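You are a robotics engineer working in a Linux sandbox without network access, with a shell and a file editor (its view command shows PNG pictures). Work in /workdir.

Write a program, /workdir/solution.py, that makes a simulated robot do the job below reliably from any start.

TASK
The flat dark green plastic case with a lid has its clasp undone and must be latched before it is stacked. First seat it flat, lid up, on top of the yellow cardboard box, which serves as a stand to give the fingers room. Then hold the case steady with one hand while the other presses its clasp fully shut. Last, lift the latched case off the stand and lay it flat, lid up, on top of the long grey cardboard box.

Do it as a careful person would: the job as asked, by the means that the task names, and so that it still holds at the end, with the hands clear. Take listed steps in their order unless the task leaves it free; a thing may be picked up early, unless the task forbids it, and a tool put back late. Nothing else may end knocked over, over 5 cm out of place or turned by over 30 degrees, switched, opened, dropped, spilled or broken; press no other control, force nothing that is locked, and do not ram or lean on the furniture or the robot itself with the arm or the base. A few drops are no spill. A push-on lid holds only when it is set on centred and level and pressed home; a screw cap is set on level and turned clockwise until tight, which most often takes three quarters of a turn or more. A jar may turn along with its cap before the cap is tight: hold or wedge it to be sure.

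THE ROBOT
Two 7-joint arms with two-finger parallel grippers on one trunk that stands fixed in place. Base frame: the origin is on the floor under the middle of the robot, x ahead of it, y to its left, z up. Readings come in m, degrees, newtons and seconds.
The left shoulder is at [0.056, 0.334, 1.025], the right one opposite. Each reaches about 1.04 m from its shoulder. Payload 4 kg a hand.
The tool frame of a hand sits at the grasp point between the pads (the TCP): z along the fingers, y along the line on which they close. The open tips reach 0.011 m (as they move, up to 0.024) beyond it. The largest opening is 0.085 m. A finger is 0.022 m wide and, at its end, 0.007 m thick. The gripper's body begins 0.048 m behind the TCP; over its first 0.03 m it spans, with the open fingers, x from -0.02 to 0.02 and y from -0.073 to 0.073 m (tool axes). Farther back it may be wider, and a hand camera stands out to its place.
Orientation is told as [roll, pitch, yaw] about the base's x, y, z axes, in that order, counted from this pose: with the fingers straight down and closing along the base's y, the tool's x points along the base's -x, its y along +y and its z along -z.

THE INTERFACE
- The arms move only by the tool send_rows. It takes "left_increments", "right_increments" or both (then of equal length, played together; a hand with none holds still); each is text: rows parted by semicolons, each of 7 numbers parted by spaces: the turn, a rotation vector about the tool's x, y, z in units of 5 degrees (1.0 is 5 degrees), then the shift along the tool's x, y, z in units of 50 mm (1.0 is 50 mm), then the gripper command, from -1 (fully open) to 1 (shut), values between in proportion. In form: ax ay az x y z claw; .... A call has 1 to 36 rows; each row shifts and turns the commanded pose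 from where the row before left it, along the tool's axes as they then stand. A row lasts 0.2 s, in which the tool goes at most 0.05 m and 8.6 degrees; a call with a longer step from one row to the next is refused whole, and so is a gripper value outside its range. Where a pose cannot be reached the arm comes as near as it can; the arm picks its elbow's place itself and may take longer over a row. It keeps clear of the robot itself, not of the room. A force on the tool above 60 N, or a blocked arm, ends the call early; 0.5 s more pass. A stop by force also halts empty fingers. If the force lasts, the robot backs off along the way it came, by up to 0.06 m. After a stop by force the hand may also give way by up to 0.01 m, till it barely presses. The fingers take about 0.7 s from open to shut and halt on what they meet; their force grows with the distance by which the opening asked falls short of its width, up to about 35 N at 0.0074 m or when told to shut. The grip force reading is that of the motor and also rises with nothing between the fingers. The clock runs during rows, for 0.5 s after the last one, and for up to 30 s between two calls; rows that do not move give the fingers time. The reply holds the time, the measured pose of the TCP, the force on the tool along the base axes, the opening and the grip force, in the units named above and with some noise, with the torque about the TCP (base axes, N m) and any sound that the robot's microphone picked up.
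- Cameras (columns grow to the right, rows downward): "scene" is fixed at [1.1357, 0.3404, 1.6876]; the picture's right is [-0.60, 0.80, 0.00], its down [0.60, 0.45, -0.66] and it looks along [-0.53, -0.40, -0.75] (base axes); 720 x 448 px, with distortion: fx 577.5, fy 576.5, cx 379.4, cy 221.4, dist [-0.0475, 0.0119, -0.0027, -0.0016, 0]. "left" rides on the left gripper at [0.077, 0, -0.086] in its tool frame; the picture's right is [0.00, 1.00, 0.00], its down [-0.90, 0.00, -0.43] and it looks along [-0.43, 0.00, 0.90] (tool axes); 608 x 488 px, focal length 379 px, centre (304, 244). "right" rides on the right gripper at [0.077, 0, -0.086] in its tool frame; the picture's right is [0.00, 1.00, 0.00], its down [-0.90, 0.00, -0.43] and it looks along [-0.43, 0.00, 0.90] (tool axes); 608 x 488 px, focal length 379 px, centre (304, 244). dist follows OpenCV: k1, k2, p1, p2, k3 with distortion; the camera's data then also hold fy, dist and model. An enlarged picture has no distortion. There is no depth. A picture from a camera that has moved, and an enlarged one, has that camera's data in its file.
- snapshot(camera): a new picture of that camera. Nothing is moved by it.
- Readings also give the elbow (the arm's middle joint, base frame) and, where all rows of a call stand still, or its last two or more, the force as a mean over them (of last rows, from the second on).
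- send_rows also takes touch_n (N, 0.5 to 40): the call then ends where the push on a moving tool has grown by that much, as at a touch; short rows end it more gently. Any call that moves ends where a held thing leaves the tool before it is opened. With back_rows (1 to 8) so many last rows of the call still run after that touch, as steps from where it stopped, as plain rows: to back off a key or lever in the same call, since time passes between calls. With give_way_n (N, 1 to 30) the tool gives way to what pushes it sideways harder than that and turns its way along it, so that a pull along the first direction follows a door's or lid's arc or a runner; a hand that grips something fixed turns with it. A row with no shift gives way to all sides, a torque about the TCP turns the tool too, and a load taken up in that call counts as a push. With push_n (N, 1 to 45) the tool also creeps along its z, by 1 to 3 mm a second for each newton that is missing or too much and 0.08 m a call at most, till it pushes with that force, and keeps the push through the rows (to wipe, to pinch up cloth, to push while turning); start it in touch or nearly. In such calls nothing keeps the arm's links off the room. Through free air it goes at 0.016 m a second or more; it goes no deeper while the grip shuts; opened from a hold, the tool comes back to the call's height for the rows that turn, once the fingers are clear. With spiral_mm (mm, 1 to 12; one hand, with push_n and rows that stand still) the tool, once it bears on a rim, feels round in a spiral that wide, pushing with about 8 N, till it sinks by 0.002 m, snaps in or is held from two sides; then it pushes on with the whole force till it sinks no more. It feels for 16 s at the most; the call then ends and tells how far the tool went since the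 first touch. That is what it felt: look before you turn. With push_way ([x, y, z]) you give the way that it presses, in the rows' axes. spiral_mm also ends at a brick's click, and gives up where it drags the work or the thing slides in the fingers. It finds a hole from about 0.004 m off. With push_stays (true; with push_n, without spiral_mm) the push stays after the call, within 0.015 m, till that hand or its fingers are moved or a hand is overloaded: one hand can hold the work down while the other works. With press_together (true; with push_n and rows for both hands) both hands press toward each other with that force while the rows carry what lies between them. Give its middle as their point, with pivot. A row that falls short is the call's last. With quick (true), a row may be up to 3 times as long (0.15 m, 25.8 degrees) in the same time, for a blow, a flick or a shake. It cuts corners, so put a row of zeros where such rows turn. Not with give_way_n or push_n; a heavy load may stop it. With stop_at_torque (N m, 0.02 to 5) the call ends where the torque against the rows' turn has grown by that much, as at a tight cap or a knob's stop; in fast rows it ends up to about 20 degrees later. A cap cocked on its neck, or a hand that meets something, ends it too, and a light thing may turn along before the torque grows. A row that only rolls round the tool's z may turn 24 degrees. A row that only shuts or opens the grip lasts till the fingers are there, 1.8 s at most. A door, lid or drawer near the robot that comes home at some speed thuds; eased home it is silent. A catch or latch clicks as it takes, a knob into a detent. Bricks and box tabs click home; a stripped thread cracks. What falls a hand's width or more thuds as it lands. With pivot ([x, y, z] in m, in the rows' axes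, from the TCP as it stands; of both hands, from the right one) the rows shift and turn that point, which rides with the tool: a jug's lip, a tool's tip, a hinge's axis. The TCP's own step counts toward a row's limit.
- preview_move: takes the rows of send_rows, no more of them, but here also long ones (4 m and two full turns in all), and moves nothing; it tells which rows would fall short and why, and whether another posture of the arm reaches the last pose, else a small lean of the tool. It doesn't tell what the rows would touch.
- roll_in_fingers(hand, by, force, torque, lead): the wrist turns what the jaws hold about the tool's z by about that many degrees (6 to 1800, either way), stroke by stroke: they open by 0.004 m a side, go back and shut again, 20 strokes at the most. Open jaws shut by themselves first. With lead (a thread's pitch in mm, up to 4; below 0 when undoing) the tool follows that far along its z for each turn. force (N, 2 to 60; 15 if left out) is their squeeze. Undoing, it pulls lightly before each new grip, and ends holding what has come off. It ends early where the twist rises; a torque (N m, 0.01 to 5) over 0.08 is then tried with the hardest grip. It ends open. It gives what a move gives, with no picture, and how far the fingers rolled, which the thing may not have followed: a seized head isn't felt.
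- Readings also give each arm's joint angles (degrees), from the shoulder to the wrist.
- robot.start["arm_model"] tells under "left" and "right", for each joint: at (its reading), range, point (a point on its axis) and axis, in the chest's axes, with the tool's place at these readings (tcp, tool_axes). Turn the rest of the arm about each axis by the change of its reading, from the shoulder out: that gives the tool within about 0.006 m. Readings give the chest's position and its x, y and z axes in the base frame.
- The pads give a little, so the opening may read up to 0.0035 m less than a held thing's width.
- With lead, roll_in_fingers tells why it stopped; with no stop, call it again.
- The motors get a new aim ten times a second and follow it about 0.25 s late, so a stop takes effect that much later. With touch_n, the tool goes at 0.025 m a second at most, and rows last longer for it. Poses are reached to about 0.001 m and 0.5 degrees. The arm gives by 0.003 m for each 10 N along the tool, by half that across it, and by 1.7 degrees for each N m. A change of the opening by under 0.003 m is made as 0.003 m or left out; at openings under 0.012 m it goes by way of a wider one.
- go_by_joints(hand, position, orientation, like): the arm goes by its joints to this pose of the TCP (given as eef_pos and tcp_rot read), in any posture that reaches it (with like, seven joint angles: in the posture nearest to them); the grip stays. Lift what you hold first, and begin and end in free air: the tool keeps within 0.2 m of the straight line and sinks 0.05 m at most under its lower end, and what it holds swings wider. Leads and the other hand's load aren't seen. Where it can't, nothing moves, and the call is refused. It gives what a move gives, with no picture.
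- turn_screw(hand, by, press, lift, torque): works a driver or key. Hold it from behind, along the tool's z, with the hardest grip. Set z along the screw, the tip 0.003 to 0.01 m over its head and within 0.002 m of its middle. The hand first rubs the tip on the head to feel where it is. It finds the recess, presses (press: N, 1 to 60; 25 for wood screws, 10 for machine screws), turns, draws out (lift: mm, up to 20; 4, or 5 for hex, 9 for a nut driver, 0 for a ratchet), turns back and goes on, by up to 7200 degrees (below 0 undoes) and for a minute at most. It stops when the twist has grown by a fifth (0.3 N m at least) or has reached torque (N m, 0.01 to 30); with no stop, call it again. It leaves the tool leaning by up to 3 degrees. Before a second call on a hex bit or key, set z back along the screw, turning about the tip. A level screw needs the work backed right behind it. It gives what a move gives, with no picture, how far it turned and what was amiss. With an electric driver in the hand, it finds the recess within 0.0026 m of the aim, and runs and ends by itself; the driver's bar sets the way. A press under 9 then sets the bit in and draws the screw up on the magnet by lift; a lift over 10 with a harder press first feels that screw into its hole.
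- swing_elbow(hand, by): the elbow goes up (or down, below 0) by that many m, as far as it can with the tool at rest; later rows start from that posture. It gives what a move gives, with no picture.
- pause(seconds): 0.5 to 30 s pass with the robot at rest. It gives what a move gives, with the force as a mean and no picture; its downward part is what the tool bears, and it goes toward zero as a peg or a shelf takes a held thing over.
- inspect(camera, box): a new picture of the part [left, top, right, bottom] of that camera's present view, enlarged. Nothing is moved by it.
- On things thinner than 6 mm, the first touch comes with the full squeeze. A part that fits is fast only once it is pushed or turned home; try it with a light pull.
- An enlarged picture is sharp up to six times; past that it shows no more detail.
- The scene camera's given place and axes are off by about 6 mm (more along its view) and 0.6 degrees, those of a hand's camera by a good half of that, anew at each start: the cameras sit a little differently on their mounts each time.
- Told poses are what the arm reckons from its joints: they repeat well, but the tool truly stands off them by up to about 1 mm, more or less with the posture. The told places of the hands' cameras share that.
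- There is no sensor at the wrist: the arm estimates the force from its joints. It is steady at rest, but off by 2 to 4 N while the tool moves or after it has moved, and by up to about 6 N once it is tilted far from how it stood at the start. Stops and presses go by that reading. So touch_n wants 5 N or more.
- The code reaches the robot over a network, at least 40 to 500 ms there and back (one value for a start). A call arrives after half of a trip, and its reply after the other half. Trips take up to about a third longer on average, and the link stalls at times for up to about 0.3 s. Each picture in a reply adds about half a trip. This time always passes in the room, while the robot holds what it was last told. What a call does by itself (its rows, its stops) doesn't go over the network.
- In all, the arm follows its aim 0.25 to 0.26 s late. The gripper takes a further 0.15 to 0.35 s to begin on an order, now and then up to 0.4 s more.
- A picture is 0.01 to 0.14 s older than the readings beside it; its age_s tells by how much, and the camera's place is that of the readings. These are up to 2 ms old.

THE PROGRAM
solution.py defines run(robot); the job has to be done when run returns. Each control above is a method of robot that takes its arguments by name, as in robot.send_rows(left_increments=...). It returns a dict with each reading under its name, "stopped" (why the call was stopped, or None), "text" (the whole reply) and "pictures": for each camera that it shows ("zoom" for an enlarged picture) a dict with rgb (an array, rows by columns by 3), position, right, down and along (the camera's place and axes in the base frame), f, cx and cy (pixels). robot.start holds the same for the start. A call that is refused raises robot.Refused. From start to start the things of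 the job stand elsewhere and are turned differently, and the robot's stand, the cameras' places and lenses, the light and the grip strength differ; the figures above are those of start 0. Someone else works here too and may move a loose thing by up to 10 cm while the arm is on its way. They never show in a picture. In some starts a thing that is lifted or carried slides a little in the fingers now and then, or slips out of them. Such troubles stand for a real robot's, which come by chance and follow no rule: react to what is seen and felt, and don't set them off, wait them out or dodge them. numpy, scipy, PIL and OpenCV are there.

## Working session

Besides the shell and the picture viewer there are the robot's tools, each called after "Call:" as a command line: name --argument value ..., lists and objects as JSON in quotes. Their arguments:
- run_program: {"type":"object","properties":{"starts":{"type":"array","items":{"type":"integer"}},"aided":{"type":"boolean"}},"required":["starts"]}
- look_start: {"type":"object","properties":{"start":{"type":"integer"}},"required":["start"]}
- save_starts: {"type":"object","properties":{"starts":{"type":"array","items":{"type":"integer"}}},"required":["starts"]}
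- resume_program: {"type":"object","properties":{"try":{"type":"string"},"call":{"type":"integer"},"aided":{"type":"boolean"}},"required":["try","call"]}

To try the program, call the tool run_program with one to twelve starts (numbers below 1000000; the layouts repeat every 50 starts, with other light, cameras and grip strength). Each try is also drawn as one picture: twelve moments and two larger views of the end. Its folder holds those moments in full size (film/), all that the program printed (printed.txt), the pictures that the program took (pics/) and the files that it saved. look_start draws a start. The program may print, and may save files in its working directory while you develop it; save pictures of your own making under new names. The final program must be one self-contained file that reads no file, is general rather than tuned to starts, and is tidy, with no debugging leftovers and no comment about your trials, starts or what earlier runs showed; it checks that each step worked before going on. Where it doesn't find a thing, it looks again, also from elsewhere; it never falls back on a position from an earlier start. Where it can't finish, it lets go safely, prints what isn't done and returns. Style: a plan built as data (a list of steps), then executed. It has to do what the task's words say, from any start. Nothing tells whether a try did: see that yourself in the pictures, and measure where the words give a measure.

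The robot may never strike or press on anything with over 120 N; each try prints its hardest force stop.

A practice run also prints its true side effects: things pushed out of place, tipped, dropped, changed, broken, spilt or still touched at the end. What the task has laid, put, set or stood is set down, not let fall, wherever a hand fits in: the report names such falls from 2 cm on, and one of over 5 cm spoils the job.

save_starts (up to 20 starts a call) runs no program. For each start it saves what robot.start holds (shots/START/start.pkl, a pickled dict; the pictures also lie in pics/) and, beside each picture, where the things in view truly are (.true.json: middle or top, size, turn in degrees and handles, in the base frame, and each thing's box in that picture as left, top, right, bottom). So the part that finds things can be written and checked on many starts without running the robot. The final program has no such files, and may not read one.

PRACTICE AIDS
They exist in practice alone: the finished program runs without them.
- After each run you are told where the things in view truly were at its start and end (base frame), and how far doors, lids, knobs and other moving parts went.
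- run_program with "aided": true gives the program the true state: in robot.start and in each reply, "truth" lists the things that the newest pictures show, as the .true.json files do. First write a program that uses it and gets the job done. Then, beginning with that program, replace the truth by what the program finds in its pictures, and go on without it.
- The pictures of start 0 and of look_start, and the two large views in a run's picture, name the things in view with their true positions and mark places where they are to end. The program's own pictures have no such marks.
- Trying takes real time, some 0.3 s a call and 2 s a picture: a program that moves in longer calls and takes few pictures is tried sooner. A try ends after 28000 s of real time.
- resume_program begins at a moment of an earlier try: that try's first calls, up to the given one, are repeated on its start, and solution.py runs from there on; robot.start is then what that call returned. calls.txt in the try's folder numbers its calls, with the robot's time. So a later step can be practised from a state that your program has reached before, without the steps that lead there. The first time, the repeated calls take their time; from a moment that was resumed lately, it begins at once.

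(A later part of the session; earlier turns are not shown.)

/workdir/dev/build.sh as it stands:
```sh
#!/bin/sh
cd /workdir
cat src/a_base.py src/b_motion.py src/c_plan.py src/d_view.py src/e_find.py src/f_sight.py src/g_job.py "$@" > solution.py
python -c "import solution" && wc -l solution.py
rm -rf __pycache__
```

```bash
cd /workdir && sed -n 420,860p solution.py
```

```text
    xy, turn = np.stack([bench.x - bench.half[0] + inside.ravel(), case.y + y.ravel()], -1), turn.ravel()
    room = np.min([case_gap(case.xy + share * (xy - case.xy), case.yaw + share * turn, box)
                   for box in boxes for share in np.linspace(0.2, 1, 9)], axis=0)
    cost = (shortfall(room, 0.008, -0.02) + shortfall(bench.inside_by(xy), 0.036, 0.010)
            + ((xy[:, 1] - case.y) / 0.15) ** 2 + (turn / 50) ** 2)
    keep = np.argsort(cost)[:800]
    xy, yaw, cost = xy[keep], case.yaw + turn[keep], cost[keep]
    grips = GRIPS[(GRIPS[:, 2] % 15 == 0) & (carry_cost(GRIPS) < 1)][::3]
    grip_cost = hand_cost(xy[:, None], yaw[:, None], BENCH_Z + 0.02, grips[None], boxes + [bench]) + carry_cost(grips)
    i = np.argmin(cost + grip_cost.min(1))
    return Thing("case", *xy[i], wrap(yaw[i])), cost[i] + grip_cost[i].min()


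# ---------------------------------------------------------------- pictures

# Blocks that enclose a hand, in its tool frame: (x from, to, y from, to, z from, to).
HAND_BLOCKS = [(-0.023, 0.023, -0.076, 0.076, -0.10, -0.045), (-0.046, 0.046, -0.046, 0.046, -0.36, -0.07),
               (-0.058, 0.105, -0.024, 0.024, -0.12, -0.07), (0.0, 0.088, -0.05, 0.05, -0.17, -0.13)]
WOOD = np.float32([5.2, 0.18, 0.39])  # tones of bare wood in neutral light
CORNERS = np.array([(i, j, k) for i in (0, 1) for j in (0, 1) for k in (0, 1)])
EDGES = [(a, a | bit) for a in range(8) for bit in (1, 2, 4) if not a & bit]


def block_corners(block):
    low, high = np.array(block[::2]), np.array(block[1::2])
    return low + CORNERS * (high - low)


def corners_of(thing, margin=0.0):
    (a, b), height = thing.half + margin, SIZES[thing.name][2]
    return thing.to_base(block_corners((-a, a, -b, b, -margin, height + margin)))


def robot_outline(hands):
    """Convex point sets that enclose what the left hand's camera may see of the robot."""
    parts = []
    for hand in ("left", "right"):
        position, axes = hands.pose(hand)
        inner = hands.opening(hand) / 2
        tip = 0.026 - 0.013 * (2 * inner / WIDE) ** 2
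        blocks = []
        for side in (-1, 1):
            blocks.append((-0.013, 0.013, side * (inner - 0.002), side * (inner + 0.017), tip - 0.045, tip))
            blocks.append((-0.022, 0.022, side * (inner - 0.006), side * (inner + 0.034), -0.07, tip - 0.042))
        if hand == "right":
            blocks += HAND_BLOCKS
            joints = (position - WRIST_TO_TCP * axes[:, 2], hands.reading[hand + "_elbow"], SHOULDERS[hand])
            knobs = [joint + 0.06 * np.vstack([np.eye(3), -np.eye(3), 1.16 * (CORNERS - 0.5)]) for joint in joints]
            parts += [np.vstack(knobs[:2]), np.vstack(knobs[1:])]
        parts += [position + block_corners(block) @ axes.T for block in blocks]
    return parts


class View:
    """One picture with its camera. Colours are told as logarithms, counted from the bench's colour."""

    def __init__(self, picture, robot_parts, mount_error=None):
        self.camera = picture
        self.set_mount_error(np.zeros(6) if mount_error is None else mount_error)
        self.slack = 4.5 if mount_error is None else 2.5  # pixels by which an edge may lie off
        self.rgb = picture["rgb"].astype(np.float32)
        self.clear = self.clear_of(robot_parts, np.ones(self.rgb.shape[:2], np.float32))
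        self.tones = tones_of(cv2.GaussianBlur(self.rgb, (0, 0), 0.9)) - self.bench_tone()
        self.shares = {}

    def set_mount_error(self, error):
        """Shifts (m) and turns (radians) the camera in its own axes, away from where it is told to be."""
        axes = np.column_stack([self.camera[key] for key in ("right", "down", "along")])
        self.position = self.camera["position"] + axes @ error[:3]
        self.axes = axes @ Rotation.from_rotvec(error[3:]).as_matrix()

    def bench_tone(self):
        """The commonest colour of the worktop; its hue is taken where it is not burnt out."""
        x, y = np.meshgrid(np.arange(0.55, 1.0, 0.004), np.arange(-0.7, 0.7, 0.004))
        pixels = self.project(np.stack([x, y, np.full_like(x, BENCH_Z)], -1))
        rgb = sample(self.rgb, pixels)[sample(self.clear, pixels) > 0.99]
        tones = tones_of(rgb)
        wooden = (np.abs(tones - WOOD) < (0.6, 0.16, 0.24)).all(1)
        if wooden.sum() < 200:
            return WOOD
        brightness = np.quantile(tones[wooden, 0], 0.6)
        unburnt = tones[wooden & (rgb.max(1) <= max(238, np.quantile(rgb[wooden].max(1), 0.15)))]
        hue = np.median(unburnt[unburnt[:, 0] > np.quantile(unburnt[:, 0], 0.3), 1:], axis=0)
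        return np.float32([brightness, *hue])

    def project(self, points):
        local = (points - self.position) @ self.axes
        centre = np.array([self.camera["cx"], self.camera["cy"]]) - 0.5
        return centre + self.camera["f"] * local[..., :2] / np.maximum(local[..., 2:], 0.005)

    def clear_of(self, parts, clear=None):
        """A map that is 0 where the robot or one of these convex parts covers the picture."""
        clear = (self.clear if clear is None else clear).copy()
        for points in parts:
            if ((points - self.position) @ self.axes[:, 2]).max() > 0.02:
                pixels = np.clip(self.project(points), -5000, 5000)
                cv2.fillConvexPoly(clear, cv2.convexHull(np.int32(pixels.round())), 0.0)
        return clear


def tones_of(rgb):
    """Brightness, redness and yellowness."""
    return np.log(rgb + 4) @ np.array([[1 / 3, 1, 0.5], [1 / 3, -1, 0.5], [1 / 3, 0, -1]], np.float32)


def sample(image, pixels):
    """The image at these pixels, 0 outside it."""
    flat = pixels.reshape(-1, pixels.shape[-2], 2).astype(np.float32)
    return cv2.remap(image, flat, None, cv2.INTER_LINEAR).reshape(pixels.shape[:-1] + image.shape[2:])


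# ---------------------------------------------------------------- finding the things

# Brightness, redness and yellowness against the bench, each with its spread.
PALETTE = {
    "bench": ((-0.05, 0.01, 0.01), (0.25, 0.04, 0.06)),
    "floor": ((-0.40, -0.17, -0.42), (0.45, 0.06, 0.08)),
    "yellow top": ((-0.25, 0.05, 0.68), (0.20, 0.06, 0.15)),
    "yellow side": ((-0.90, 0.15, 0.95), (0.35, 0.08, 0.25)),
    "grey top": ((-0.13, -0.085, -0.20), (0.20, 0.05, 0.055)),
    "grey side": ((-0.72, 0.00, -0.06), (0.25, 0.055, 0.085)),
    "brown top": ((-0.18, 0.055, 0.19), (0.22, 0.04, 0.05)),
    "brown side": ((-0.78, 0.14, 0.32), (0.27, 0.05, 0.075)),
    "case top green": ((-0.85, -0.21, -0.12), (0.25, 0.06, 0.075)),
    "case top label": ((-1.05, -0.07, -0.21), (0.25, 0.05, 0.07)),
    "case side": ((-1.45, -0.18, -0.04), (0.35, 0.09, 0.11)),
    "tub top": ((-1.00, -0.63, 0.22), (0.35, 0.12, 0.16)),
}
BARE_LID = ((0.20, -0.16, 0.10), (0.40, 0.085, 0.08))  # the same against the lid's label
OTHER_COLOURS = 3.0  # weight of all that is not in the palette
WORK_AREA = (0.44, 1.0, -0.75, 0.56)
GRID = 0.004
GLIMPSE = 0.12  # the least share of its edges by which a thing is known again
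ROUNDING = {"case": 0.0012, "tub": 0.002}


def colour_share(view, part):
    """For each pixel, how likely it shows a part whose name begins so."""
    if not view.shares:
        densities = {name: np.exp(-0.5 * (((view.tones - np.float32(mean)) / np.float32(spread)) ** 2).sum(-1))
                     / np.float32(np.prod(spread)) for name, (mean, spread) in PALETTE.items()}
        densities["bench"] += 5000 * (view.rgb[..., 1] > 236)  # burnt out
        total = sum(densities.values()) + OTHER_COLOURS
        view.shares = {name: density / total for name, density in densities.items()}
    return sum(share for name, share in view.shares.items() if name.startswith(part))


def plan_pixels(view, xs, ys, z):
    x, y = np.meshgrid(xs, ys, indexing="ij")
    return view.project(np.stack([x, y, np.full_like(x, z)], -1))


def footprint_map(view, clear, name, xs, ys, foot):
    """On the plan: 1 where the picture has the thing's colour at all its heights, below 0 where it has another."""
    fit = (2 * colour_share(view, name) - 1) * clear
    layers = [sample(fit, plan_pixels(view, xs, ys, foot + level * SIZES[name][2])) for level in (1.0, 0.55, 0.1)]
    return cv2.morphologyEx(0.8 * np.min(layers, 0) + 0.2 * np.mean(layers, 0), cv2.MORPH_CLOSE, np.ones((3, 3)))


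def edge_map(view, clear, xs, ys, z):
    """On the plan at height z: the picture's edges, as complex numbers of twice the angle of their normal."""
    halves = [np.repeat(values, 2) + np.tile([-GRID / 4, GRID / 4], len(values)) for values in (xs, ys)]
    pixels = plan_pixels(view, *halves, z)
    along_x, along_y = np.gradient(sample(view.tones, pixels), axis=(0, 1))
    edges = ((along_x + 1j * along_y) ** 2).sum(-1)
    edges *= (cv2.erode(sample(clear, pixels), np.ones((3, 3))) > 0.99) / (np.abs(edges) + 0.006)
    return edges.reshape(len(xs), 2, len(ys), 2).mean((1, 3))


def weighted_means(field, shape):
    """The field's mean under the shape, for every place of the shape."""
    return cv2.matchTemplate(np.float32(field), np.float32(shape / np.abs(shape).sum()), cv2.TM_CCORR)


def candidates(view, clear, name, foot, area, count):
    """Distinct places where the thing fits the colours and edges of the picture, the best first."""
    reach = int(np.linalg.norm(SIZES[name][:2]) / 2 / GRID) + 4
    xs, ys = (np.arange(low - reach * GRID, high + reach * GRID + 1e-6, GRID) for low, high in (area[:2], area[2:]))
    footprint = footprint_map(view, clear, name, xs, ys, foot)
    edges = edge_map(view, clear, xs, ys, foot + SIZES[name][2])
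    offsets = np.stack(np.meshgrid(*[GRID * np.arange(-reach, reach + 1)] * 2, indexing="ij"), -1)
    yaws, scores = np.arange(-90.0, 90.0, 3.0), []
    for yaw in yaws:
        depths = np.array(SIZES[name][:2]) / 2 - np.abs(turned(offsets, -yaw))
        depth = depths.min(-1)
        inside = np.clip(depth / GRID + 0.5, 0, 1)
        ring = (depth < -0.004) & (depth > -0.016)
        rim = np.clip(1 - np.abs(depth) / GRID, 0, 1) * np.sign(depths[..., 1] - depths[..., 0])
        scores.append(weighted_means(footprint, inside) - weighted_means(np.maximum(footprint, 0), ring)
                      + weighted_means((edges * np.exp(-2j * np.radians(yaw))).real, rim))
    scores, found = np.array(scores), []
    for _ in range(count):
        k, i, j = np.unravel_index(np.argmax(scores), scores.shape)
        found.append(Thing(name, xs[i + reach], ys[j + reach], yaws[k], foot))
        scores[np.abs(wrap(yaws - yaws[k], 180)) < 14, max(0, i - 5):i + 6, max(0, j - 5):j + 6] = -np.inf
    return found


def edge_points(view, thing):
    """Points on those edges of the thing that show in the picture, and the edges' directions."""
    corners = corners_of(thing, -ROUNDING.get(thing.name, 0.0))
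    local = np.append(turned(view.position[:2] - thing.xy, -thing.yaw), view.position[2] - thing.foot)
    facing = np.array([local < (*-thing.half, 0), local > (*thing.half, SIZES[thing.name][2])])
    points, ways = [], []
    for a, b in EDGES:
        faces = sum(int(facing[CORNERS[a, axis], axis]) for axis in range(3) if CORNERS[a, axis] == CORNERS[b, axis])
        sharp = thing.name not in ROUNDING
        if (faces == 1 and (sharp or CORNERS[a, 2] == CORNERS[b, 2])) or (faces == 2 and sharp):
            length = np.linalg.norm(corners[b] - corners[a])
            way = (corners[b] - corners[a]) / length
            along = np.arange(0.006, length - 0.005, 0.0025)
            points.append(corners[a] + along[:, None] * way)
            ways.append(np.tile(way, (len(along), 1)))
    return np.vstack(points), np.vstack(ways)


class Outline:
    """The picture's contrast on short strips across a thing's edges."""
    ACROSS = np.arange(-24, 24.01, 0.25)

    def __init__(self, view, clear, thing, blur=0.8):
        self.points, ways = edge_points(view, thing)
        self.pixels = view.project(self.points)
        tangent = view.project(self.points + 0.001 * ways) - self.pixels
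        self.normals = tangent[:, ::-1] * (1, -1) / (np.linalg.norm(tangent, axis=1, keepdims=True) + 1e-9)
        strips = self.pixels[:, None] + self.ACROSS[:, None] * self.normals[:, None]
        profile = cv2.GaussianBlur(sample(view.rgb, strips), (0, 0), sigmaX=4 * blur, sigmaY=1.0)
        self.seen = cv2.erode(sample(clear, strips), np.ones((1, 17), np.uint8)) > 0.99
        self.slope = np.linalg.norm(np.gradient(profile, 0.25, axis=1), axis=-1) * self.seen
        self.contrast = self.slope / (profile.mean(-1) + 40)

    def hits(self, slack):
        """Which points have an edge of the picture within so many pixels, and its offset."""
        near = np.flatnonzero(np.abs(self.ACROSS) <= slack + 0.5)
        peak = near[np.argmax(self.slope[:, near], axis=1)]
        offsets = self.ACROSS[peak]
        return (self.contrast[np.arange(len(peak)), peak] > 0.03) & (np.abs(offsets) <= slack), offsets


def fit_edges(view, clear, thing, rough=False):
    """Moves the thing till its edges lie on those of the picture."""
    steps = np.stack(np.meshgrid(*[np.arange(-7, 8)] * 3), -1).reshape(-1, 3)
    for shift, turn, blur in [(0.0026, 1.2, 2.0)] * rough + [(0.0011, 0.6, 1.3), (0.0003, 0.2, 0.8)]:
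        outline = Outline(view, clear, thing, blur)
        strength = np.where(outline.seen, outline.contrast / (outline.contrast + 0.08), 0.15)
        motions = ([shift, 0, 0], [0, shift, 0], np.radians(turn) * np.cross(UP, outline.points - [*thing.xy, 0]))
        effects = [((view.project(outline.points + motion) - outline.pixels) * outline.normals).sum(1)
                   for motion in motions]
        index = np.clip(np.rint((steps @ effects + 24) * 4), 0, len(outline.ACROSS) - 1).astype(int)
        best = steps[np.argmax(strength[np.arange(len(strength)), index].sum(1) - 0.03 * np.abs(steps).sum(1))]
        thing = replace(thing, x=thing.x + best[0] * shift, y=thing.y + best[1] * shift, yaw=thing.yaw + best[2] * turn)
    return thing


def bare_end(view, clear, case):
    """A label covers the lid but for its left end, as seen from the clasp.

    1 or -1 for the end, along the case's y, that differs so from the middle; 0 if neither does.
    """
    x, y = np.meshgrid(np.linspace(-0.025, 0.025, 9), np.linspace(-0.012, 0.012, 7))
    patches = {}
    for end in (-1, 0, 1):
        pixels = view.project(case.to_base(np.stack([x, y + 0.054 * end, np.full_like(x, SIZES["case"][2])], -1)))
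        tones = sample(view.tones, pixels)[sample(clear, pixels) > 0.99]
        patches[end] = np.median(tones, axis=0) if len(tones) > 15 else np.nan
    contrast, spread = BARE_LID
    return sum(end for end in (-1, 1) if (np.abs(patches[end] - patches[0] - np.array(contrast)) < spread).all())


class Match:
    """How well a picture bears out a thing's pose. The case is turned the right way round."""

    def __init__(self, view, clear, thing):
        self.view, self.clear, self.thing = view, clear, thing
        outline = Outline(view, clear, thing)
        in_view = outline.seen[:, len(outline.ACROSS) // 2]
        within = (1 - view.clear_of([corners_of(thing, -0.003)], np.ones_like(clear))) * clear
        self.seen = in_view.mean()
        self.agreement = (outline.hits(view.slack)[0] & in_view).sum() / max(1, in_view.sum())
        self.colour = (colour_share(view, thing.name) * within).sum() / (within.sum() + 20)
        if thing.name == "case":  # the lid's pattern tells more than its dull colour
            end = bare_end(view, clear, thing)
            self.thing = replace(thing, yaw=wrap(thing.yaw + 180 * (end < 0)))
            self.colour = float(end != 0 and self.colour > 0.15)
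        self.merit = self.seen * (2.5 * self.agreement - 1.5) * min(1.0, self.colour / 0.6) - (self.colour < 0.25)

    @property
    def plausible(self):
        return self.seen >= GLIMPSE and self.agreement >= 0.7 and self.colour >= 0.35

    @property
    def certain(self):
        enough = self.seen >= (0.62 if self.thing.name == "grey" else 0.48)  # much else is grey
        return self.plausible and enough and (self.agreement >= 0.85 or self.thing.name in ROUNDING)


def find(view, clear, name, foot, area):
    """The best match of the thing in the area."""
    matches = []
    for guess in candidates(view, clear, name, foot, area, 4):
        for rough in (False, True):
            matches.append(Match(view, clear, fit_edges(view, clear, guess, rough)))
            if matches[-1].merit > 0.75:
                return matches[-1]
    return max(matches, key=lambda match: match.merit)


def clasp_sticks_out(view, case):
    """True if the place of the open clasp's tip is in view and has the case's colour."""
    x, y = np.meshgrid(np.linspace(-0.019, -0.013, 5), np.linspace(-0.007, 0.007, 7))
    pixels = view.project(case.to_base(CLASP_PIVOT + np.stack([x, y, 0.36 * x], -1)))
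    clear = sample(view.clear_of([corners_of(case, 0.002)]), pixels) > 0.99
    return clear.mean() > 0.3 and sample(colour_share(view, "case"), pixels)[clear].mean() > 0.35


def find_bench(view, clear):
    """The bench, by its front edge: the long straight line at which the picture turns to the colour of wood."""
    xs = np.arange(0.45, 0.72, 0.001)
    pixels = plan_pixels(view, xs, np.arange(-0.6, 0.5, 0.005), BENCH_Z)
    wood, seen = np.clip(sample(view.tones[..., 2], pixels), -0.5, 0.0), sample(clear, pixels) > 0.99
    rise = ((wood[4:] - wood[:-4]) * (seen[4:] & seen[:-4])).sum(1)
    if rise.max() < 8:
        raise Trouble("the bench's edge was not found")
    return Thing("bench", xs[np.argmax(rise) + 2] + SIZES["bench"][0] / 2, 0.0, 0.0, 0.0)


def fit_mount(matches):
    """The camera's error on its mount that makes several views of unmoved things agree, and the things' poses."""
    first = {match.thing.name: match.thing for match in matches}
    spread = np.array([0.0022, 0.0022, 0.0045, 0.0035, 0.0035, 0.005])

    def things_at(values):
        changes = values[6:].reshape(-1, 3) * (0.001, 0.001, 0.5)
        return {name: replace(thing, x=thing.x + dx, y=thing.y + dy, yaw=thing.yaw + turn)
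                for (name, thing), (dx, dy, turn) in zip(first.items(), changes)}

    def marks_of(match, thing, slack):
        outline = Outline(match.view, match.clear, thing)
        good, offsets = outline.hits(slack)
        own_points = (outline.points[good] - [*thing.xy, thing.foot]) @ turn_z(thing.yaw)
        return own_points, (outline.pixels + offsets[:, None] * outline.normals)[good], outline.normals[good]

    def misfits(values, marks):
        things, parts = things_at(values), [values[:6]]
        for match, (own_points, pixels, normals) in zip(matches, marks):
            match.view.set_mount_error(values[:6] * spread)
            miss = ((match.view.project(things[match.thing.name].to_base(own_points)) - pixels) * normals).sum(1)
            parts.append(0.15 * np.arcsinh(2 * miss))
        return np.concatenate(parts)

    values = np.zeros(6 + 3 * len(first))
    guesses = [replace(thing, yaw=first[thing.name].yaw + wrap(thing.yaw - first[thing.name].yaw, 180))
               for thing in (match.thing for match in matches)]
    for slack in (5.0, 3.0, 2.0):
        marks = [marks_of(match, guess, slack) for match, guess in zip(matches, guesses)]
        values = least_squares(misfits, values, args=(marks,)).x
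        guesses = [things_at(values)[match.thing.name] for match in matches]
    return values[:6] * spread, things_at(values)


# ---------------------------------------------------------------- keeping track of the things

# Sides from which the left camera looks at a place: heading and downward angle of its view.
OUTLOOKS = [(-55, 60), (-35, 66), (-68, 50)]
STRETCHES = [(0.74, 0.21), (0.72, -0.34)]
CLASP_BLOCK = (-0.078, -0.050, -0.016, 0.016, 0.015, 0.042)
SEEN, HIDDEN, LOST = "seen", "hidden", "lost"


def eye_pose(xy, outlook=OUTLOOKS[0]):
    """Pose of the left hand that shows this place; a far one is seen at a flatter angle."""
    for further in np.arange(0.0, 4.1, 0.5):
        heading, dip = outlook[0] + (-65 - outlook[0]) * further / 4, outlook[1] - 6 * further
        axes = leaning_axes(heading, 90 - dip + CAMERA_LEAN + 4)
        along = np.append(turned([np.cos(np.radians(dip)), 0], heading), -np.sin(np.radians(dip)))
        position = np.append(xy, BENCH_Z + 0.07) - (0.43 + 0.05 * further) * along - axes @ CAMERA_MOUNT
        if wrist_span("left", position, axes) < 0.67:
            break
    return position, axes


def around(thing, by):
    return thing.x - by, thing.x + by, thing.y - by, thing.y + by


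def has_moved(thing, before, by, turn):
    return np.linalg.norm(thing.xy - before.xy) > by or abs(wrap(thing.yaw - before.yaw, 180)) > turn


class Sight:
    """What is known of the things, kept up to date from the left hand's camera."""

    def __init__(self, robot, hands):
        self.robot, self.hands = robot, hands
        self.things = {}
        self.bench = None  # found only if the case comes to lie on it
        self.mount_error = None
        self.matches = []  # gathered till the camera is calibrated

    @property
    def obstacles(self):
        return [thing for thing in self.things.values() if thing.name != "case"]

    @property
    def round_the_case(self):
        """What a finger that goes under the lying case has to keep clear of."""
        return self.obstacles + ([self.bench] if self.things["case"].foot == BENCH_Z else [])

    def view(self):
        picture = self.robot.snapshot(camera="left")["pictures"]["left"]
        return View(picture, robot_outline(self.hands), self.mount_error)

    def view_of(self, xy, outlook=OUTLOOKS[0]):
        position, axes = eye_pose(xy, outlook)
        if np.linalg.norm(position - self.hands.pose("left")[0]) > 0.02:
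            self.hands.move("left", position, axes=axes)
        return self.view()

    def clear_for(self, view, name, foot):
        """Where neither the robot nor another thing hides this one."""
        own, parts = self.things.get(name), []
        for other in self.things.values():
            above = other.foot > foot + SIZES[name][2] - 0.01
            before = own is not None and other.top > foot + 0.01 and (
                np.linalg.norm(other.xy - view.position[:2]) < np.linalg.norm(own.xy - view.position[:2]))
            if other is not own and (above or before):
                parts.append(corners_of(other, 0.003))
                if other.name == "case":
                    parts.append(other.to_base(block_corners(CLASP_BLOCK)))
        return view.clear_of(parts)

    def spot(self, view, name, foot=BENCH_Z, area=None):
        """Looks for the thing in the view where it was, then in the area or else around there."""
        clear, known, found = self.clear_for(view, name, foot), self.things.get(name), []
        if known is not None:
            found.append(Match(view, clear, fit_edges(view, clear, replace(known, foot=foot))))
            if found[0].seen < GLIMPSE and area is None:
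                return HIDDEN
            area = area or around(known, 0.14)
        if not found or not found[0].plausible or found[0].agreement < 0.85:
            found.append(find(view, clear, name, foot, area or WORK_AREA))
```

```bash
cd /workdir && sed -n 860,1339p solution.py
```

```text
            found.append(find(view, clear, name, foot, area or WORK_AREA))
        best = max(found, key=lambda match: match.merit if match.certain else -np.inf)
        if best.certain:
            self.things[name] = best.thing
            if self.mount_error is None:
                self.matches.append(best)
            return SEEN
        return SEEN if known is not None and found[0].plausible and name != "case" else LOST

    def spot_boxes(self, view):
        """Looks for all that stands on the bench. The brown box is first looked for under the case."""
        results = {name: self.spot(view, name) for name in ("yellow", "grey", "tub")}
        case = self.things.get("case")
        if "brown" in self.things:
            results["brown"] = self.spot(view, "brown")
        elif case is not None and case.foot > BENCH_Z and self.support_of(case) is None:
            results["brown"] = self.spot(view, "brown", area=around(case, 0.07))
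        return results

    def spot_bench(self):
        view = self.view_of(STRETCHES[0])
        self.bench = find_bench(view, view.clear_of([corners_of(thing, 0.004) for thing in self.things.values()]))

    def boxes_under(self, case):
        """The boxes that the case overlaps on the plan, the one nearest to its middle first."""
        boxes = [box for box in self.obstacles if box.name in BOXES and case_gap(case.xy, case.yaw, box) < -0.005]
        return sorted(boxes, key=lambda box: -box.inside_by(case.xy))

    def support_of(self, case):
        """The box on which the case's middle lies, or one of two that it bridges."""
        boxes = self.boxes_under(case) if case.foot > BENCH_Z + 0.02 else []
        return boxes[0] if len(boxes) > 1 or (boxes and boxes[0].inside_by(case.xy) > -0.012) else None

    def spot_lying_case(self, view, area=None):
        """Finds the case at rest, on a box or on the bench."""
        known = self.things.get("case")
        support = known and self.support_of(known)
        feet = [support.top if support else BENCH_Z + SIZES["brown"][2], BENCH_Z]
        for foot in feet[::-1] if known and known.foot == BENCH_Z else feet:
            if self.spot(view, "case", foot, area) == SEEN:
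                if support and foot == support.top and has_moved(self.things["case"], known, 0.015, 10):
                    self.follow_support(view, support, known)
                support = self.support_of(self.things["case"])
                return support is None or support.top == foot or self.spot(view, "case", support.top) == SEEN
        return False

    def follow_support(self, view, box, case_before):
        """The case lies elsewhere than it did: sees whether its box has stayed or gone along."""
        case, clear = self.things["case"], self.clear_for(view, box.name, BENCH_Z)
        turn = case.yaw - case_before.yaw
        along = Thing(box.name, *(case.xy + turned(box.xy - case_before.xy, turn)), box.yaw + turn)
        matches = {guess: Match(view, clear, fit_edges(view, clear, guess)) for guess in (box, along)}
        self.things[box.name] = max(matches, key=lambda guess: matches[guess].seen * (matches[guess].agreement - 0.7))

    def search(self, name):
        """Looks for a thing at rest from several sides, then along the bench. Returns the view that showed it."""
        places = [self.things[name].xy] if name in self.things else []
        for xy in places + STRETCHES:
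            for outlook in OUTLOOKS:
                view, area = self.view_of(xy, outlook), None if places and outlook == OUTLOOKS[0] else WORK_AREA
                if self.spot_lying_case(view, area) if name == "case" else self.spot(view, name, area=area) == SEEN:
                    return view
        raise Trouble(f"the {LABELS[name]} was not found")

    def search_fallen_case(self):
        """Finds the case after a fall. True if it lies flat, on boxes or on the bench; False if it leans on a box.

        A leaning case fits no level outline well. It is placed roughly, as if it lay on the bench.
        """
        for xy in [self.things["case"].xy] + STRETCHES:
            rough = []
            for outlook in OUTLOOKS:
                view = self.view_of(rough[0].thing.xy if rough else xy, outlook)
                high, low, tilted = (find(view, view.clear, "case", BENCH_Z + rise, WORK_AREA)
                                     for rise in (0.058, 0.0, 0.03))
                best = max(high, low, tilted, key=lambda match: match.merit)
                if best.colour and best.agreement > 0.5:
                    self.things["case"] = best.thing
                    self.spot_boxes(view)
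                for match, borne in ((high, self.support_of(high.thing)), (low, not self.boxes_under(low.thing))):
                    if borne and match.certain and match.agreement >= 0.85:
                        self.things["case"] = match.thing
                        return True
                if tilted.colour and tilted.agreement > 0.5 and self.boxes_under(tilted.thing):
                    rough.append(tilted)
            if len(rough) > 1:
                self.things["case"] = replace(max(rough, key=lambda match: match.merit).thing, foot=BENCH_Z)
                return False
        raise Trouble("the fallen case was not found lying lid up")

    def calibrate(self):
        """Finds how the camera sits on its mount, from views all round its own axis."""
        case = self.things["case"]
        axes = leaning_axes(-30, 33)
        position = np.append(case.xy, case.top) - 0.28 * axes[:, 2]
        for roll in (0, -95, -190):
            self.hands.move("left", position, axes=axes @ turn_z(roll))
            view = self.view()
            self.spot_lying_case(view)
            self.spot_boxes(view)
        self.hands.move("left", position, axes=axes @ turn_z(-95))
        self.hands.move("left", position, axes=axes)
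        best = {match.thing.name: match.thing for match in sorted(self.matches, key=lambda match: match.merit)}
        matches = [match for match in self.matches if match.thing.name != "tub" and match.merit > 0.4
                   and not has_moved(match.thing, best[match.thing.name], 0.03, 6)]
        self.matches = []
        if len(matches) < 5:
            raise Trouble("too few views show the things well")
        error, things = fit_mount(matches)
        for match in matches:
            match.view.slack = 2.5
        if np.mean([Match(match.view, match.clear, things[match.thing.name]).agreement for match in matches]) < 0.8:
            raise Trouble("the views of the things do not agree")
        self.mount_error = error
        self.things.update({name: thing for name, thing in things.items() if name != "case"})


# ---------------------------------------------------------------- the job

READY = (np.array([0.70, -0.30, 1.26]), level_axes(5))
TRANSIT_Z, CARRY_Z, PUSH_Z = 1.05, 1.005, 0.936
FINGERTIP = np.array([0.009, 0.0, 0.024])  # the edge of the shut fingers that presses, in the tool's frame
DRAG_TIP = np.array([-0.009, 0.0, 0.017])  # likewise, between the edges of the open fingers that drag
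PRESS_STEP = np.array([0.002, -0.001, 0.0])  # in the case's frame
FIRST_PRESS, HARD_PRESS = 26.0, 42.0  # N
ARMS_GIVE = 0.0003  # m for each N of a press
TWIST_TRAVEL = 0.012  # if the hands close in by more than this, the case is twisting in the fingers
EMPTY = 0.02  # shut further than this, the fingers hold nothing
FEASIBLE = 50.0  # plans that cost more break a hard limit
AWKWARD = 5.0  # pinches that cost more are worth another slide
FIRM = 2.5  # holds that cost more may twist under the press


def pinch_pose(case, grip):
    return case.to_base([grip[0], grip[1], SIZES["case"][2] / 2]), level_axes(case.yaw + grip[2])


def poking_axes(xy):
    """Axes of the right hand, as upright as its reach allows, for fingertips that work at this place."""
    way = xy - SHOULDERS["right"][:2]
    for lean in (15, 25, 35, 45):
        axes = leaning_axes(np.degrees(np.arctan2(way[1], way[0])), lean)
        if wrist_span("right", np.append(xy, PUSH_Z), axes) < 0.66:
            break
    return axes


class Job:
    def __init__(self, robot):
        self.hands = Hands(robot)
        self.sight = Sight(robot, self.hands)
        self.things = self.sight.things
        self.grip = None  # where the right hand holds the case, while it does
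        self.fallen = False  # from a fall of the case till it can be pinched again
        self.presses = 0

    # ---- the steps

    def survey(self):
        """Finds the case and the boxes, and calibrates the camera on them."""
        self.hands.take_posture("left", *eye_pose(STRETCHES[0]))
        for xy in STRETCHES:
            view = self.sight.view_of(xy)
            if "case" not in self.things:
                self.sight.spot_lying_case(view)
            self.sight.spot_boxes(view)
        for name in ("case", STAND, STACK):
            if name not in self.things:
                self.sight.search(name)
        self.sight.calibrate()
        self.hands.take_posture("right", *READY)

    def move_case(self, onto):
        """Carries the case onto a box and makes sure that it lies there by itself."""
        if self.grip is None:
            if self.fallen or self.look_at_lying_case().foot == BENCH_Z:
                self.recover_case()
            self.take(carry_cost, onto)
        self.put(onto)
        if not self.case_lies_on(onto):
            raise Trouble(f"the case does not lie well on the {LABELS[onto]}")

    def latch(self, stand):
        """Holds the case on its stand with the right hand while the left presses the clasp shut.

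        The case is first seated anew if a press has failed or if it offers no firm hold as it lies.
        """
        def cost():
            case = self.things["case"]
            return press_cost(case.yaw) + choose_grip(case, self.sight.obstacles, twist_cost)[1]

        if self.presses or self.fallen or self.grip is not None or not self.case_lies_on(stand) or cost() > FIRM:
            self.move_case(stand)
            if cost() > FEASIBLE:
                raise Trouble("there is no room to hold the case and press its clasp")
        self.take(twist_cost)
        if not self.clasp_is_shut():
            self.press_clasp()
        shut = self.clasp_is_shut()
        self.hands.asked_opening["left"] = WIDE
        self.sight.view_of(self.things["case"].xy)
        self.let_go_on(stand)
        if not shut:
            raise Trouble("the clasp did not take")

    # ---- looking

    def look_at_lying_case(self):
        self.sight.spot_boxes(self.sight.search("case"))
        return self.things["case"]

    def case_lies_on(self, name):
        case, box = self.look_at_lying_case(), self.things[name]
        return abs(case.foot - box.top) < 0.003 and box.inside_by(case.xy) > 0.008

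    def follow_held_case(self):
        """Moves the case's known pose along with the hand."""
        if self.hands.opening("right") < EMPTY:
            raise Trouble("the case has left the fingers")
        position, axes = self.hands.pose("right")
        yaw = wrap(heading_of(axes) - self.grip[2])
        xy = position[:2] - turned(self.grip[:2], yaw)
        self.things["case"] = Thing("case", *xy, yaw, position[2] - SIZES["case"][2] / 2)

    def look_at_held_case(self):
        """Sees how the case now lies in the fingers. Returns the view."""
        self.follow_held_case()
        view = self.sight.view()
        if self.sight.spot(view, "case", self.things["case"].foot) == SEEN:
            case, (position, axes) = self.things["case"], self.hands.pose("right")
            self.grip = np.array([*turned(position[:2] - case.xy, -case.yaw), wrap(heading_of(axes) - case.yaw)])
        return view

    def changed_since(self, before):
        """True if the case or a box stands elsewhere than it did."""
        return any(name not in before or has_moved(thing, before[name], *((0.006, 3) if name == "case" else (0.012, 6)))
                   for name, thing in self.things.items() if name != "tub")

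    # ---- taking and putting

    def take(self, own_cost, bound_for=None):
        """Pinches the case, which has just been seen, where it overhangs what it lies on."""
        hands = self.hands
        hands.asked_opening["right"] = ROOMY
        for _ in range(4):
            before = dict(self.things)
            if not self.sight.support_of(before["case"]) and (before["case"].foot > BENCH_Z or not self.sight.bench):
                del self.things["case"]  # it is to be looked for afresh
                raise Trouble("what the case lies on was not seen")
            grip, cost = choose_grip(before["case"], self.sight.round_the_case, own_cost, self.things.get(bound_for))
            if cost > FEASIBLE:
                raise Trouble("there is no room for the fingers at the case")
            position, axes = pinch_pose(before["case"], grip)
            outside = position - BACK_OFF * axes[:, 2] + 0.002 * UP
            for z in (TRANSIT_Z, outside[2]):
                hands.go("right", [*outside[:2], z], axes=axes, speed=0.2 if z == TRANSIT_Z else 0.1)
                self.look_at_lying_case()
                if self.changed_since(before):
                    hands.go("right", [*outside[:2], TRANSIT_Z])
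                    break
            else:
                break
        else:
            raise Trouble("the things do not stay in place")
        position, axes = pinch_pose(self.things["case"], grip)
        hands.go("right", position - 0.06 * axes[:, 2] + 0.002 * UP, axes=axes, speed=0.05)
        hands.go("right", position + 0.002 * UP, touch_n=8)
        hands.go("right", position)
        hands.set_opening("right", SHUT)
        self.grip = grip
        self.look_at_held_case()
        if hands.opening("right") > 0.043 or pad_cover(self.grip) < 0.45:
            self.let_go()
            raise Trouble("the fingers did not close flat on the case")

    def lift(self):
        """Raises the held case over the boxes, further if it droops and spreads the fingers. Returns the height."""
        hands = self.hands
        height = CARRY_Z + np.clip(6 * (hands.opening("right") - SIZES["case"][2]), 0.0, 0.05)
        if hands.aim["right"][0][2] < height - 0.005:
            hands.go("right", [*hands.aim["right"][0][:2], height], speed=0.05)
        return height

    def put(self, name):
        """Carries the held case over a box, sets it down by touch and lets go."""
        hands = self.hands
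        self.lift()
        lifted, lifted_axes = hands.aim["right"]
        self.sight.spot_boxes(self.look_at_held_case())
        self.sight.spot_boxes(self.sight.search(name))
        for _ in range(4):
            rest, cost = choose_rest(self.things[name], self.sight.obstacles, self.grip)
            if cost > FEASIBLE:
                raise Trouble(f"there is no room for the hand at the {LABELS[name]}")
            position, axes = pinch_pose(rest, self.grip)
            hands.go("right", [*position[:2], self.lift()], axes=axes, speed=0.12)
            before = dict(self.things, case=rest)
            if self.sight.spot_boxes(self.look_at_held_case())[name] != SEEN:
                hands.go("right", lifted, axes=lifted_axes, speed=0.12)
                self.follow_held_case()
                self.sight.search(name)
            elif not self.changed_since(before):
                break
        else:
            raise Trouble("the things do not stay in place")
        hands.go("right", position + 0.022 * UP, speed=0.05)
        hands.move("right", position - 0.007 * UP, touch_n=5, speed=0.015)
        if hands.pose("right")[0][2] > position[2] + 0.003:
            hands.move("right", position - 0.007 * UP, touch_n=10, speed=0.015)
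        if abs(hands.pose("right")[0][2] - position[2]) > 0.005:
            raise Trouble(f"the case was not felt to rest on the {LABELS[name]}")
        hands.move("right", position)
        self.let_go_on(name)

    def let_go_on(self, name):
        """Lets go once the case's middle is seen to lie well over the box."""
        lost = self.sight.spot(self.look_at_held_case(), name) == LOST
        if lost or self.things[name].inside_by(self.things["case"].xy) < 0.010:
            raise Trouble(f"the case is not well over the {LABELS[name]}")
        self.let_go()

    def let_go(self):
        """Opens the right hand and draws it out and up."""
        hands = self.hands
        self.grip = None
        hands.set_opening("right", ROOMY)
        position, axes = hands.aim["right"]
        outside = position - BACK_OFF * axes[:, 2]
        hands.move("right", outside, speed=0.06)
        hands.move("right", [*outside[:2], max(TRANSIT_Z, outside[2])])

    # ---- the clasp

    def clasp_is_shut(self):
        """True if the clasp has clicked under a press and no longer sticks out."""
        clicked = self.presses > 0 and "click" in self.hands.heard
        return clicked and not clasp_sticks_out(self.look_at_held_case(), self.things["case"])

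    def press_clasp(self):
        """Folds the clasp down with the shut left fingers, presses it in and draws back."""
        hands = self.hands

        def tip_at(out, up):
            return self.things["case"].to_base(CLASP_PIVOT + [-out, 0.002, up]) - axes @ FINGERTIP

        for lean in (32, 38, 44, 50):
            axes = leaning_axes(max(self.things["case"].yaw, PRESS_HEADING), lean)
            if wrist_span("left", tip_at(0.013, 0.07), axes) < 0.70:
                break
        hands.go("left", tip_at(0.04, 0.10), axes=axes)
        self.look_at_held_case()
        hands.set_opening("left", SHUT)
        hands.go("left", tip_at(0.013, 0.014), speed=0.08)
        hands.heard = ""
        self.presses += 1
        fold = [tip_at(0.013, -0.008), tip_at(0.012, -0.013), tip_at(0.010, -0.017)]
        hands.move("left", *fold, speed=0.02, loaded=True, rest=2)
        self.squeeze_till_click(FIRST_PRESS if self.presses == 1 else HARD_PRESS)
        hands.move("left", tip_at(0.03, -0.01), tip_at(0.04, 0.10), speed=0.08)

    def squeeze_till_click(self, limit):
        """Steps the hands toward each other, so that the case stays in place, and back again.

        It ends at the click, at the limit of the force, or where the case begins to twist.
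        """
        hands = self.hands
        step = turn_z(self.things["case"].yaw) @ PRESS_STEP
        way = step / np.linalg.norm(step)

        def strain():
            return np.array([-hands.force("left") @ way, (hands.pose("left")[0] - hands.pose("right")[0]) @ way])

        idle, count = strain(), 0
        while "click" not in hands.heard and count < 8 + limit / 2:
            count += 1
            whole = hands.shift_both(step, -step)
            force, travel = strain() - idle
            if not whole or force > limit or travel - ARMS_GIVE * force > TWIST_TRAVEL:
                break
        hands.shift_both(-count * step, count * step, 4)

    # ---- after trouble

    def recover_case(self):
        """No finger fits under a case that fell off the boxes, till it lies flat and overhangs the bench's edge."""
        self.sight.spot_bench()
        for _ in range(4):
            flat, case = self.sight.search_fallen_case(), self.things["case"]
            if not flat:
                self.push_off(case)
            elif case.foot == BENCH_Z and choose_grip(case, self.sight.round_the_case, carry_cost)[1] > AWKWARD:
                self.drag_to_edge(case)
            else:
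                self.fallen = False
                return
            self.regroup()
        raise Trouble("the case does not come to the bench's edge")

    def push_off(self, case):
        """Pushes a leaning case down off its box with the shut right fingers, which stay above the boxes."""
        start, end, cost = choose_push(case, self.sight.boxes_under(case)[0], self.sight.obstacles, self.sight.bench)
        if cost > FEASIBLE:
            raise Trouble("the case is wedged between the boxes")
        axes = poking_axes(start)
        start, end = (np.append(xy, PUSH_Z) - FINGERTIP[2] * axes[:, 2] for xy in (start, end))
        self.hands.asked_opening["right"] = SHUT
        self.hands.go("right", [*start[:2], TRANSIT_Z], axes=axes)
        self.hands.go("right", start, touch_n=8)
        self.hands.move("right", end, touch_n=15)

    def drag_to_edge(self, case):
        """Slides the case on the bench with both right fingertips on its lid."""
        hands = self.hands
        goal, cost = choose_slide(case, self.sight.obstacles, self.sight.bench)
        if cost > FEASIBLE:
            raise Trouble("the case is hemmed in on the bench")
        turn = wrap(goal.yaw - case.yaw)
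        axes, end_axes = (turn_z(share * turn) @ poking_axes(case.xy) for share in (-0.5, 0.5))
        start = np.append(case.xy, case.top) - axes @ DRAG_TIP
        end = np.append(goal.xy, goal.top) - end_axes @ DRAG_TIP
        hands.asked_opening["right"] = ROOMY
        hands.go("right", [*start[:2], TRANSIT_Z], axes=axes)
        hands.go("right", start + 0.025 * UP, speed=0.08)
        hands.move("right", start - 0.01 * UP, touch_n=5)
        depth = start[2] - hands.pose("right")[0][2]
        if abs(depth) > 0.008:
            raise Trouble("the lid was not felt where it was seen")
        hands.move("right", end - depth * UP, axes=end_axes, speed=0.03, push_n=10, push_way=list(-axes[2]))

    def regroup(self):
        """Brings the hands to where a step can begin afresh. A carried case stays in the fingers."""
        hands = self.hands
        hands.asked_opening["left"] = WIDE
        position = hands.pose("left")[0]
        hands.move("left", [*position[:2], max(position[2], 1.15)], speed=0.1)
        hands.take_posture("left", *eye_pose(STRETCHES[0]))
        if self.grip is not None and hands.opening("right") < EMPTY:
            self.grip, self.fallen = None, True
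        if self.grip is None:
            self.let_go()
            hands.move("right", [*hands.pose("right")[0][:2], 1.15])
            hands.take_posture("right", *READY)

    def give_up(self):
        """Leaves a held case on whichever box takes it, or else on what lies under it."""
        for name in BOXES:
            if self.grip is not None and name in self.things:
                try:
                    self.put(name)
                except Trouble:
                    self.regroup()
        if self.grip is not None:
            self.hands.move("right", [*self.hands.pose("right")[0][:2], BENCH_Z], touch_n=5)
            self.let_go()


PLAN = [
    ("find the case and the boxes", Job.survey, ()),
    ("seat the case on the yellow box", Job.move_case, (STAND,)),
    ("latch the clasp", Job.latch, (STAND,)),
    ("lay the case on the grey box", Job.move_case, (STACK,)),
]
ATTEMPTS = 4


def run(robot):
    job = Job(robot)
    for number, (aim, step, arguments) in enumerate(PLAN):
        for _ in range(ATTEMPTS):
            try:
                step(job, *arguments)
                break
            except (Trouble, robot.Refused) as trouble:
                print(f"Trying to {aim}: {trouble}.")
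                job.regroup()
        else:
            job.give_up()
            print("Not done: " + "; ".join(aim for aim, _, _ in PLAN[number:]) + ".")
            return
    print("Done: the latched case lies on the grey box.")
```

```bash
cd /workdir && cat dev/fault_move.py dev/log.py; ls; ls runs 2>/dev/null | tail -5
```

```text
# ---- dev: false beliefs that stand for moved things
RNG=[None]; DONE=set()
def shifted(t,d,a): return replace(t,x=t.x+d[0],y=t.y+d[1],yaw=t.yaw+a)
def rnd(x):
    while True:
        d=turned([RNG[0].uniform(.04,.10),0],RNG[0].uniform(0,360))
        if 0.6<x+d[0]<0.84: return d,RNG[0].uniform(-25,25)
_search=Sight.search
def search(self,name):
    v=_search(self,name)
    return v
_boxes=Sight.spot_boxes
def boxes(self,view):
    r=_boxes(self,view); f=sys._getframe(1)
    if f.f_code.co_name=='put' and 'box' not in f.f_locals:
        name=f.f_locals['name']; k=(name,len([x for x in DONE if x[0]==name])); 
        if k[1]<2: DONE.add(k)
        if k[1]==1:
            d,a=rnd(self.things[name].x); self.things[name]=shifted(self.things[name],d,a); print('FAULT',name,d.round(3),round(a))
    return r
Sight.spot_boxes=boxes
_look=Job.look_at_lying_case
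def look(self):
    r=_look(self); f=sys._getframe(1)
    if f.f_code.co_name=='take' and 'before' not in f.f_locals and RNG[0].random()<.5 and self.sight.support_of(self.things['case']):
        c=self.things['case']; b=self.sight.support_of(c); d,_=rnd(c.x)
        self.things['case']=shifted(c,d,0); self.things[b.name]=shifted(b,d,0); print('FAULT case+',b.name,d.round(3))
    return r
Job.look_at_lying_case=look
_run2=run
def run(robot):
    RNG[0]=np.random.default_rng(int(abs(robot.start['left_eef_pos'][0]*1e4+robot.start['right_eef_pos'][1]*1e5))); _run2(robot)


# ---- dev logging
import pickle,time
NAMES={'chipboard screw box':'yellow','wire wool box':'grey','coach bolt box':'brown','spent battery tub':'tub'}
def true_things(rep):
    out={}
    for t in rep.get('truth',[]):
        if t['name'] in NAMES: out[NAMES[t['name']]]=Thing(NAMES[t['name']],*t['centre'][:2],t['yaw'])
        if t['name']=='green parts case':
            yaw=wrap(t['yaw']+90); out['case']=Thing('case',*(np.array(t['centre'][:2])+turned([0.001,0],yaw)),yaw,t['centre'][2]-0.015); out['tilt']=t['tilt']
    return out
LOG=[]; TRUE={}; ERR={}; LINES=[]
def say(*a): LINES.append(' '.join(map(str,a)))
def _view(self):
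    r=self.robot.snapshot(camera='left'); T=true_things(r); t=self.hands.reading['time_s']
    for n,x in T.items():
        if n in TRUE and n not in('case','tilt') and has_moved(x,TRUE[n],.005,3): print('TRUE MOVE',t,n,TRUE[n].xy,x.xy)
    if T.get('tilt',0)>2 and T['tilt']!=TRUE.get('tilt'): print('TILT',t,T['tilt'])
    TRUE.update(T); LOG.append(dict(t=t,pictures=r['pictures'],truth=r.get('truth',[]),things=dict((k,tuple(v.__dict__.values())) for k,v in self.things.items()),mount=self.mount_error,reading={k:v for k,v in self.hands.reading.items() if k not in('pictures','truth')}))
    say('view',len(LOG)-1,t)
    return View(r['pictures']['left'],robot_outline(self.hands),self.mount_error)
Sight.view=_view
_spot=Sight.spot
def spot(self,view,name,foot=BENCH_Z,area=None):
    old=self.things.get(name); t0=time.time(); r=_spot(self,view,name,foot,area); e=self.things.get(name); s=''
    if r==SEEN and name in TRUE:
        d=(np.linalg.norm(e.xy-TRUE[name].xy)*1e3,abs(wrap(e.yaw-TRUE[name].yaw,360 if name=='case' else 180))); s='err %.1f %.1f'%d
        if self.mount_error is not None: ERR.setdefault(name,[]).append(d)
    if r==SEEN and old and self.mount_error is not None and has_moved(e,old,.012 if name!='tub' else .04,6 if name!='tub' else 30): print('seen moved',LOG[-1]['t'],len(LOG)-1,name,old.xy.round(3),round(old.yaw),'->',e.xy.round(3),round(e.yaw))
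    say('  ',name,r,e and (e.xy.round(4),round(e.yaw,1),round(e.foot,3)),s,'%.1fs'%(time.time()-t0)); return r
Sight.spot=spot
def wrapf(name,fmt):
    f=globals()[name]
    def g(*a,**k):
        r=f(*a,**k); x=fmt(r,a)
        if x: say(name,x); NOTES.append(x)
        return r
    globals()[name]=g
NOTES=[]
import sys
wrapf('choose_grip',lambda r,a:'g%s c%.1f'%(np.round(r[0]*[1e3,1e3,1]).astype(int),r[1]))
wrapf('choose_rest',lambda r,a:'rest%.1f'%r[1] if sys._getframe(2).f_code.co_name=='put' else None)
wrapf('choose_slide',lambda r,a:'slide %s %.0f -> %s %.0f c%.1f'%(a[0].xy.round(3),a[0].yaw,r[0].xy.round(3),r[0].yaw,r[1]))
wrapf('choose_push',lambda r,a:'push %s -> %s c%.1f'%(r[0].round(3),r[1].round(3),r[2]))
wrapf('clasp_sticks_out',lambda r,a:f'tab {r}')
wrapf('fit_mount',lambda r,a:f'mount n{len(a[0])} {np.round(r[0][:3]*1e3,1)}')
_press=Job.press_clasp
def press(self):
    _press(self); NOTES.append('press yaw %.0f %s'%(self.things['case'].yaw,'click' in self.hands.heard))
Job.press_clasp=press
_note=Hands.note
def note(self,r):
    _note(self,r)
    say('R',r['time_s'],r['right_eef_pos'],r['right_tcp_rot'],r['right_grip_width'],r['right_contact_force'],r['right_torque'],r['right_joint angles'],'L',r['left_eef_pos'],r['left_contact_force'],r['stopped'])
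    if r['stopped'] and 'as much as was asked' not in r['stopped']: print('STOP',r['time_s'],r['stopped'][:100])
    for l in r['text'].splitlines():
        if (l.startswith('heard') and 'click' not in l) or 'out of reach' in l: print(r['time_s'],l[:130])
Hands.note=note
_run=run
def run(robot):
    t0=time.process_time()
    try: _run(robot)
    finally:
        pickle.dump(LOG,open('looks.pkl','wb')); open('log.txt','w').write('\n'.join(LINES))
        print('; '.join(NOTES)); print(len(LOG),'views cpu %.0f'%(time.process_time()-t0),{k:tuple(np.max(v,0).round(1).tolist()) for k,v in ERR.items()})
dev
pics
runs
shots
solution.py
src
start0
036_start155
036_start171
037_start151
038_start151
039_start209
```

```bash
cd /workdir && dev/build.sh dev/log.py dev/fault_move.py
```

```text
1438 solution.py
```

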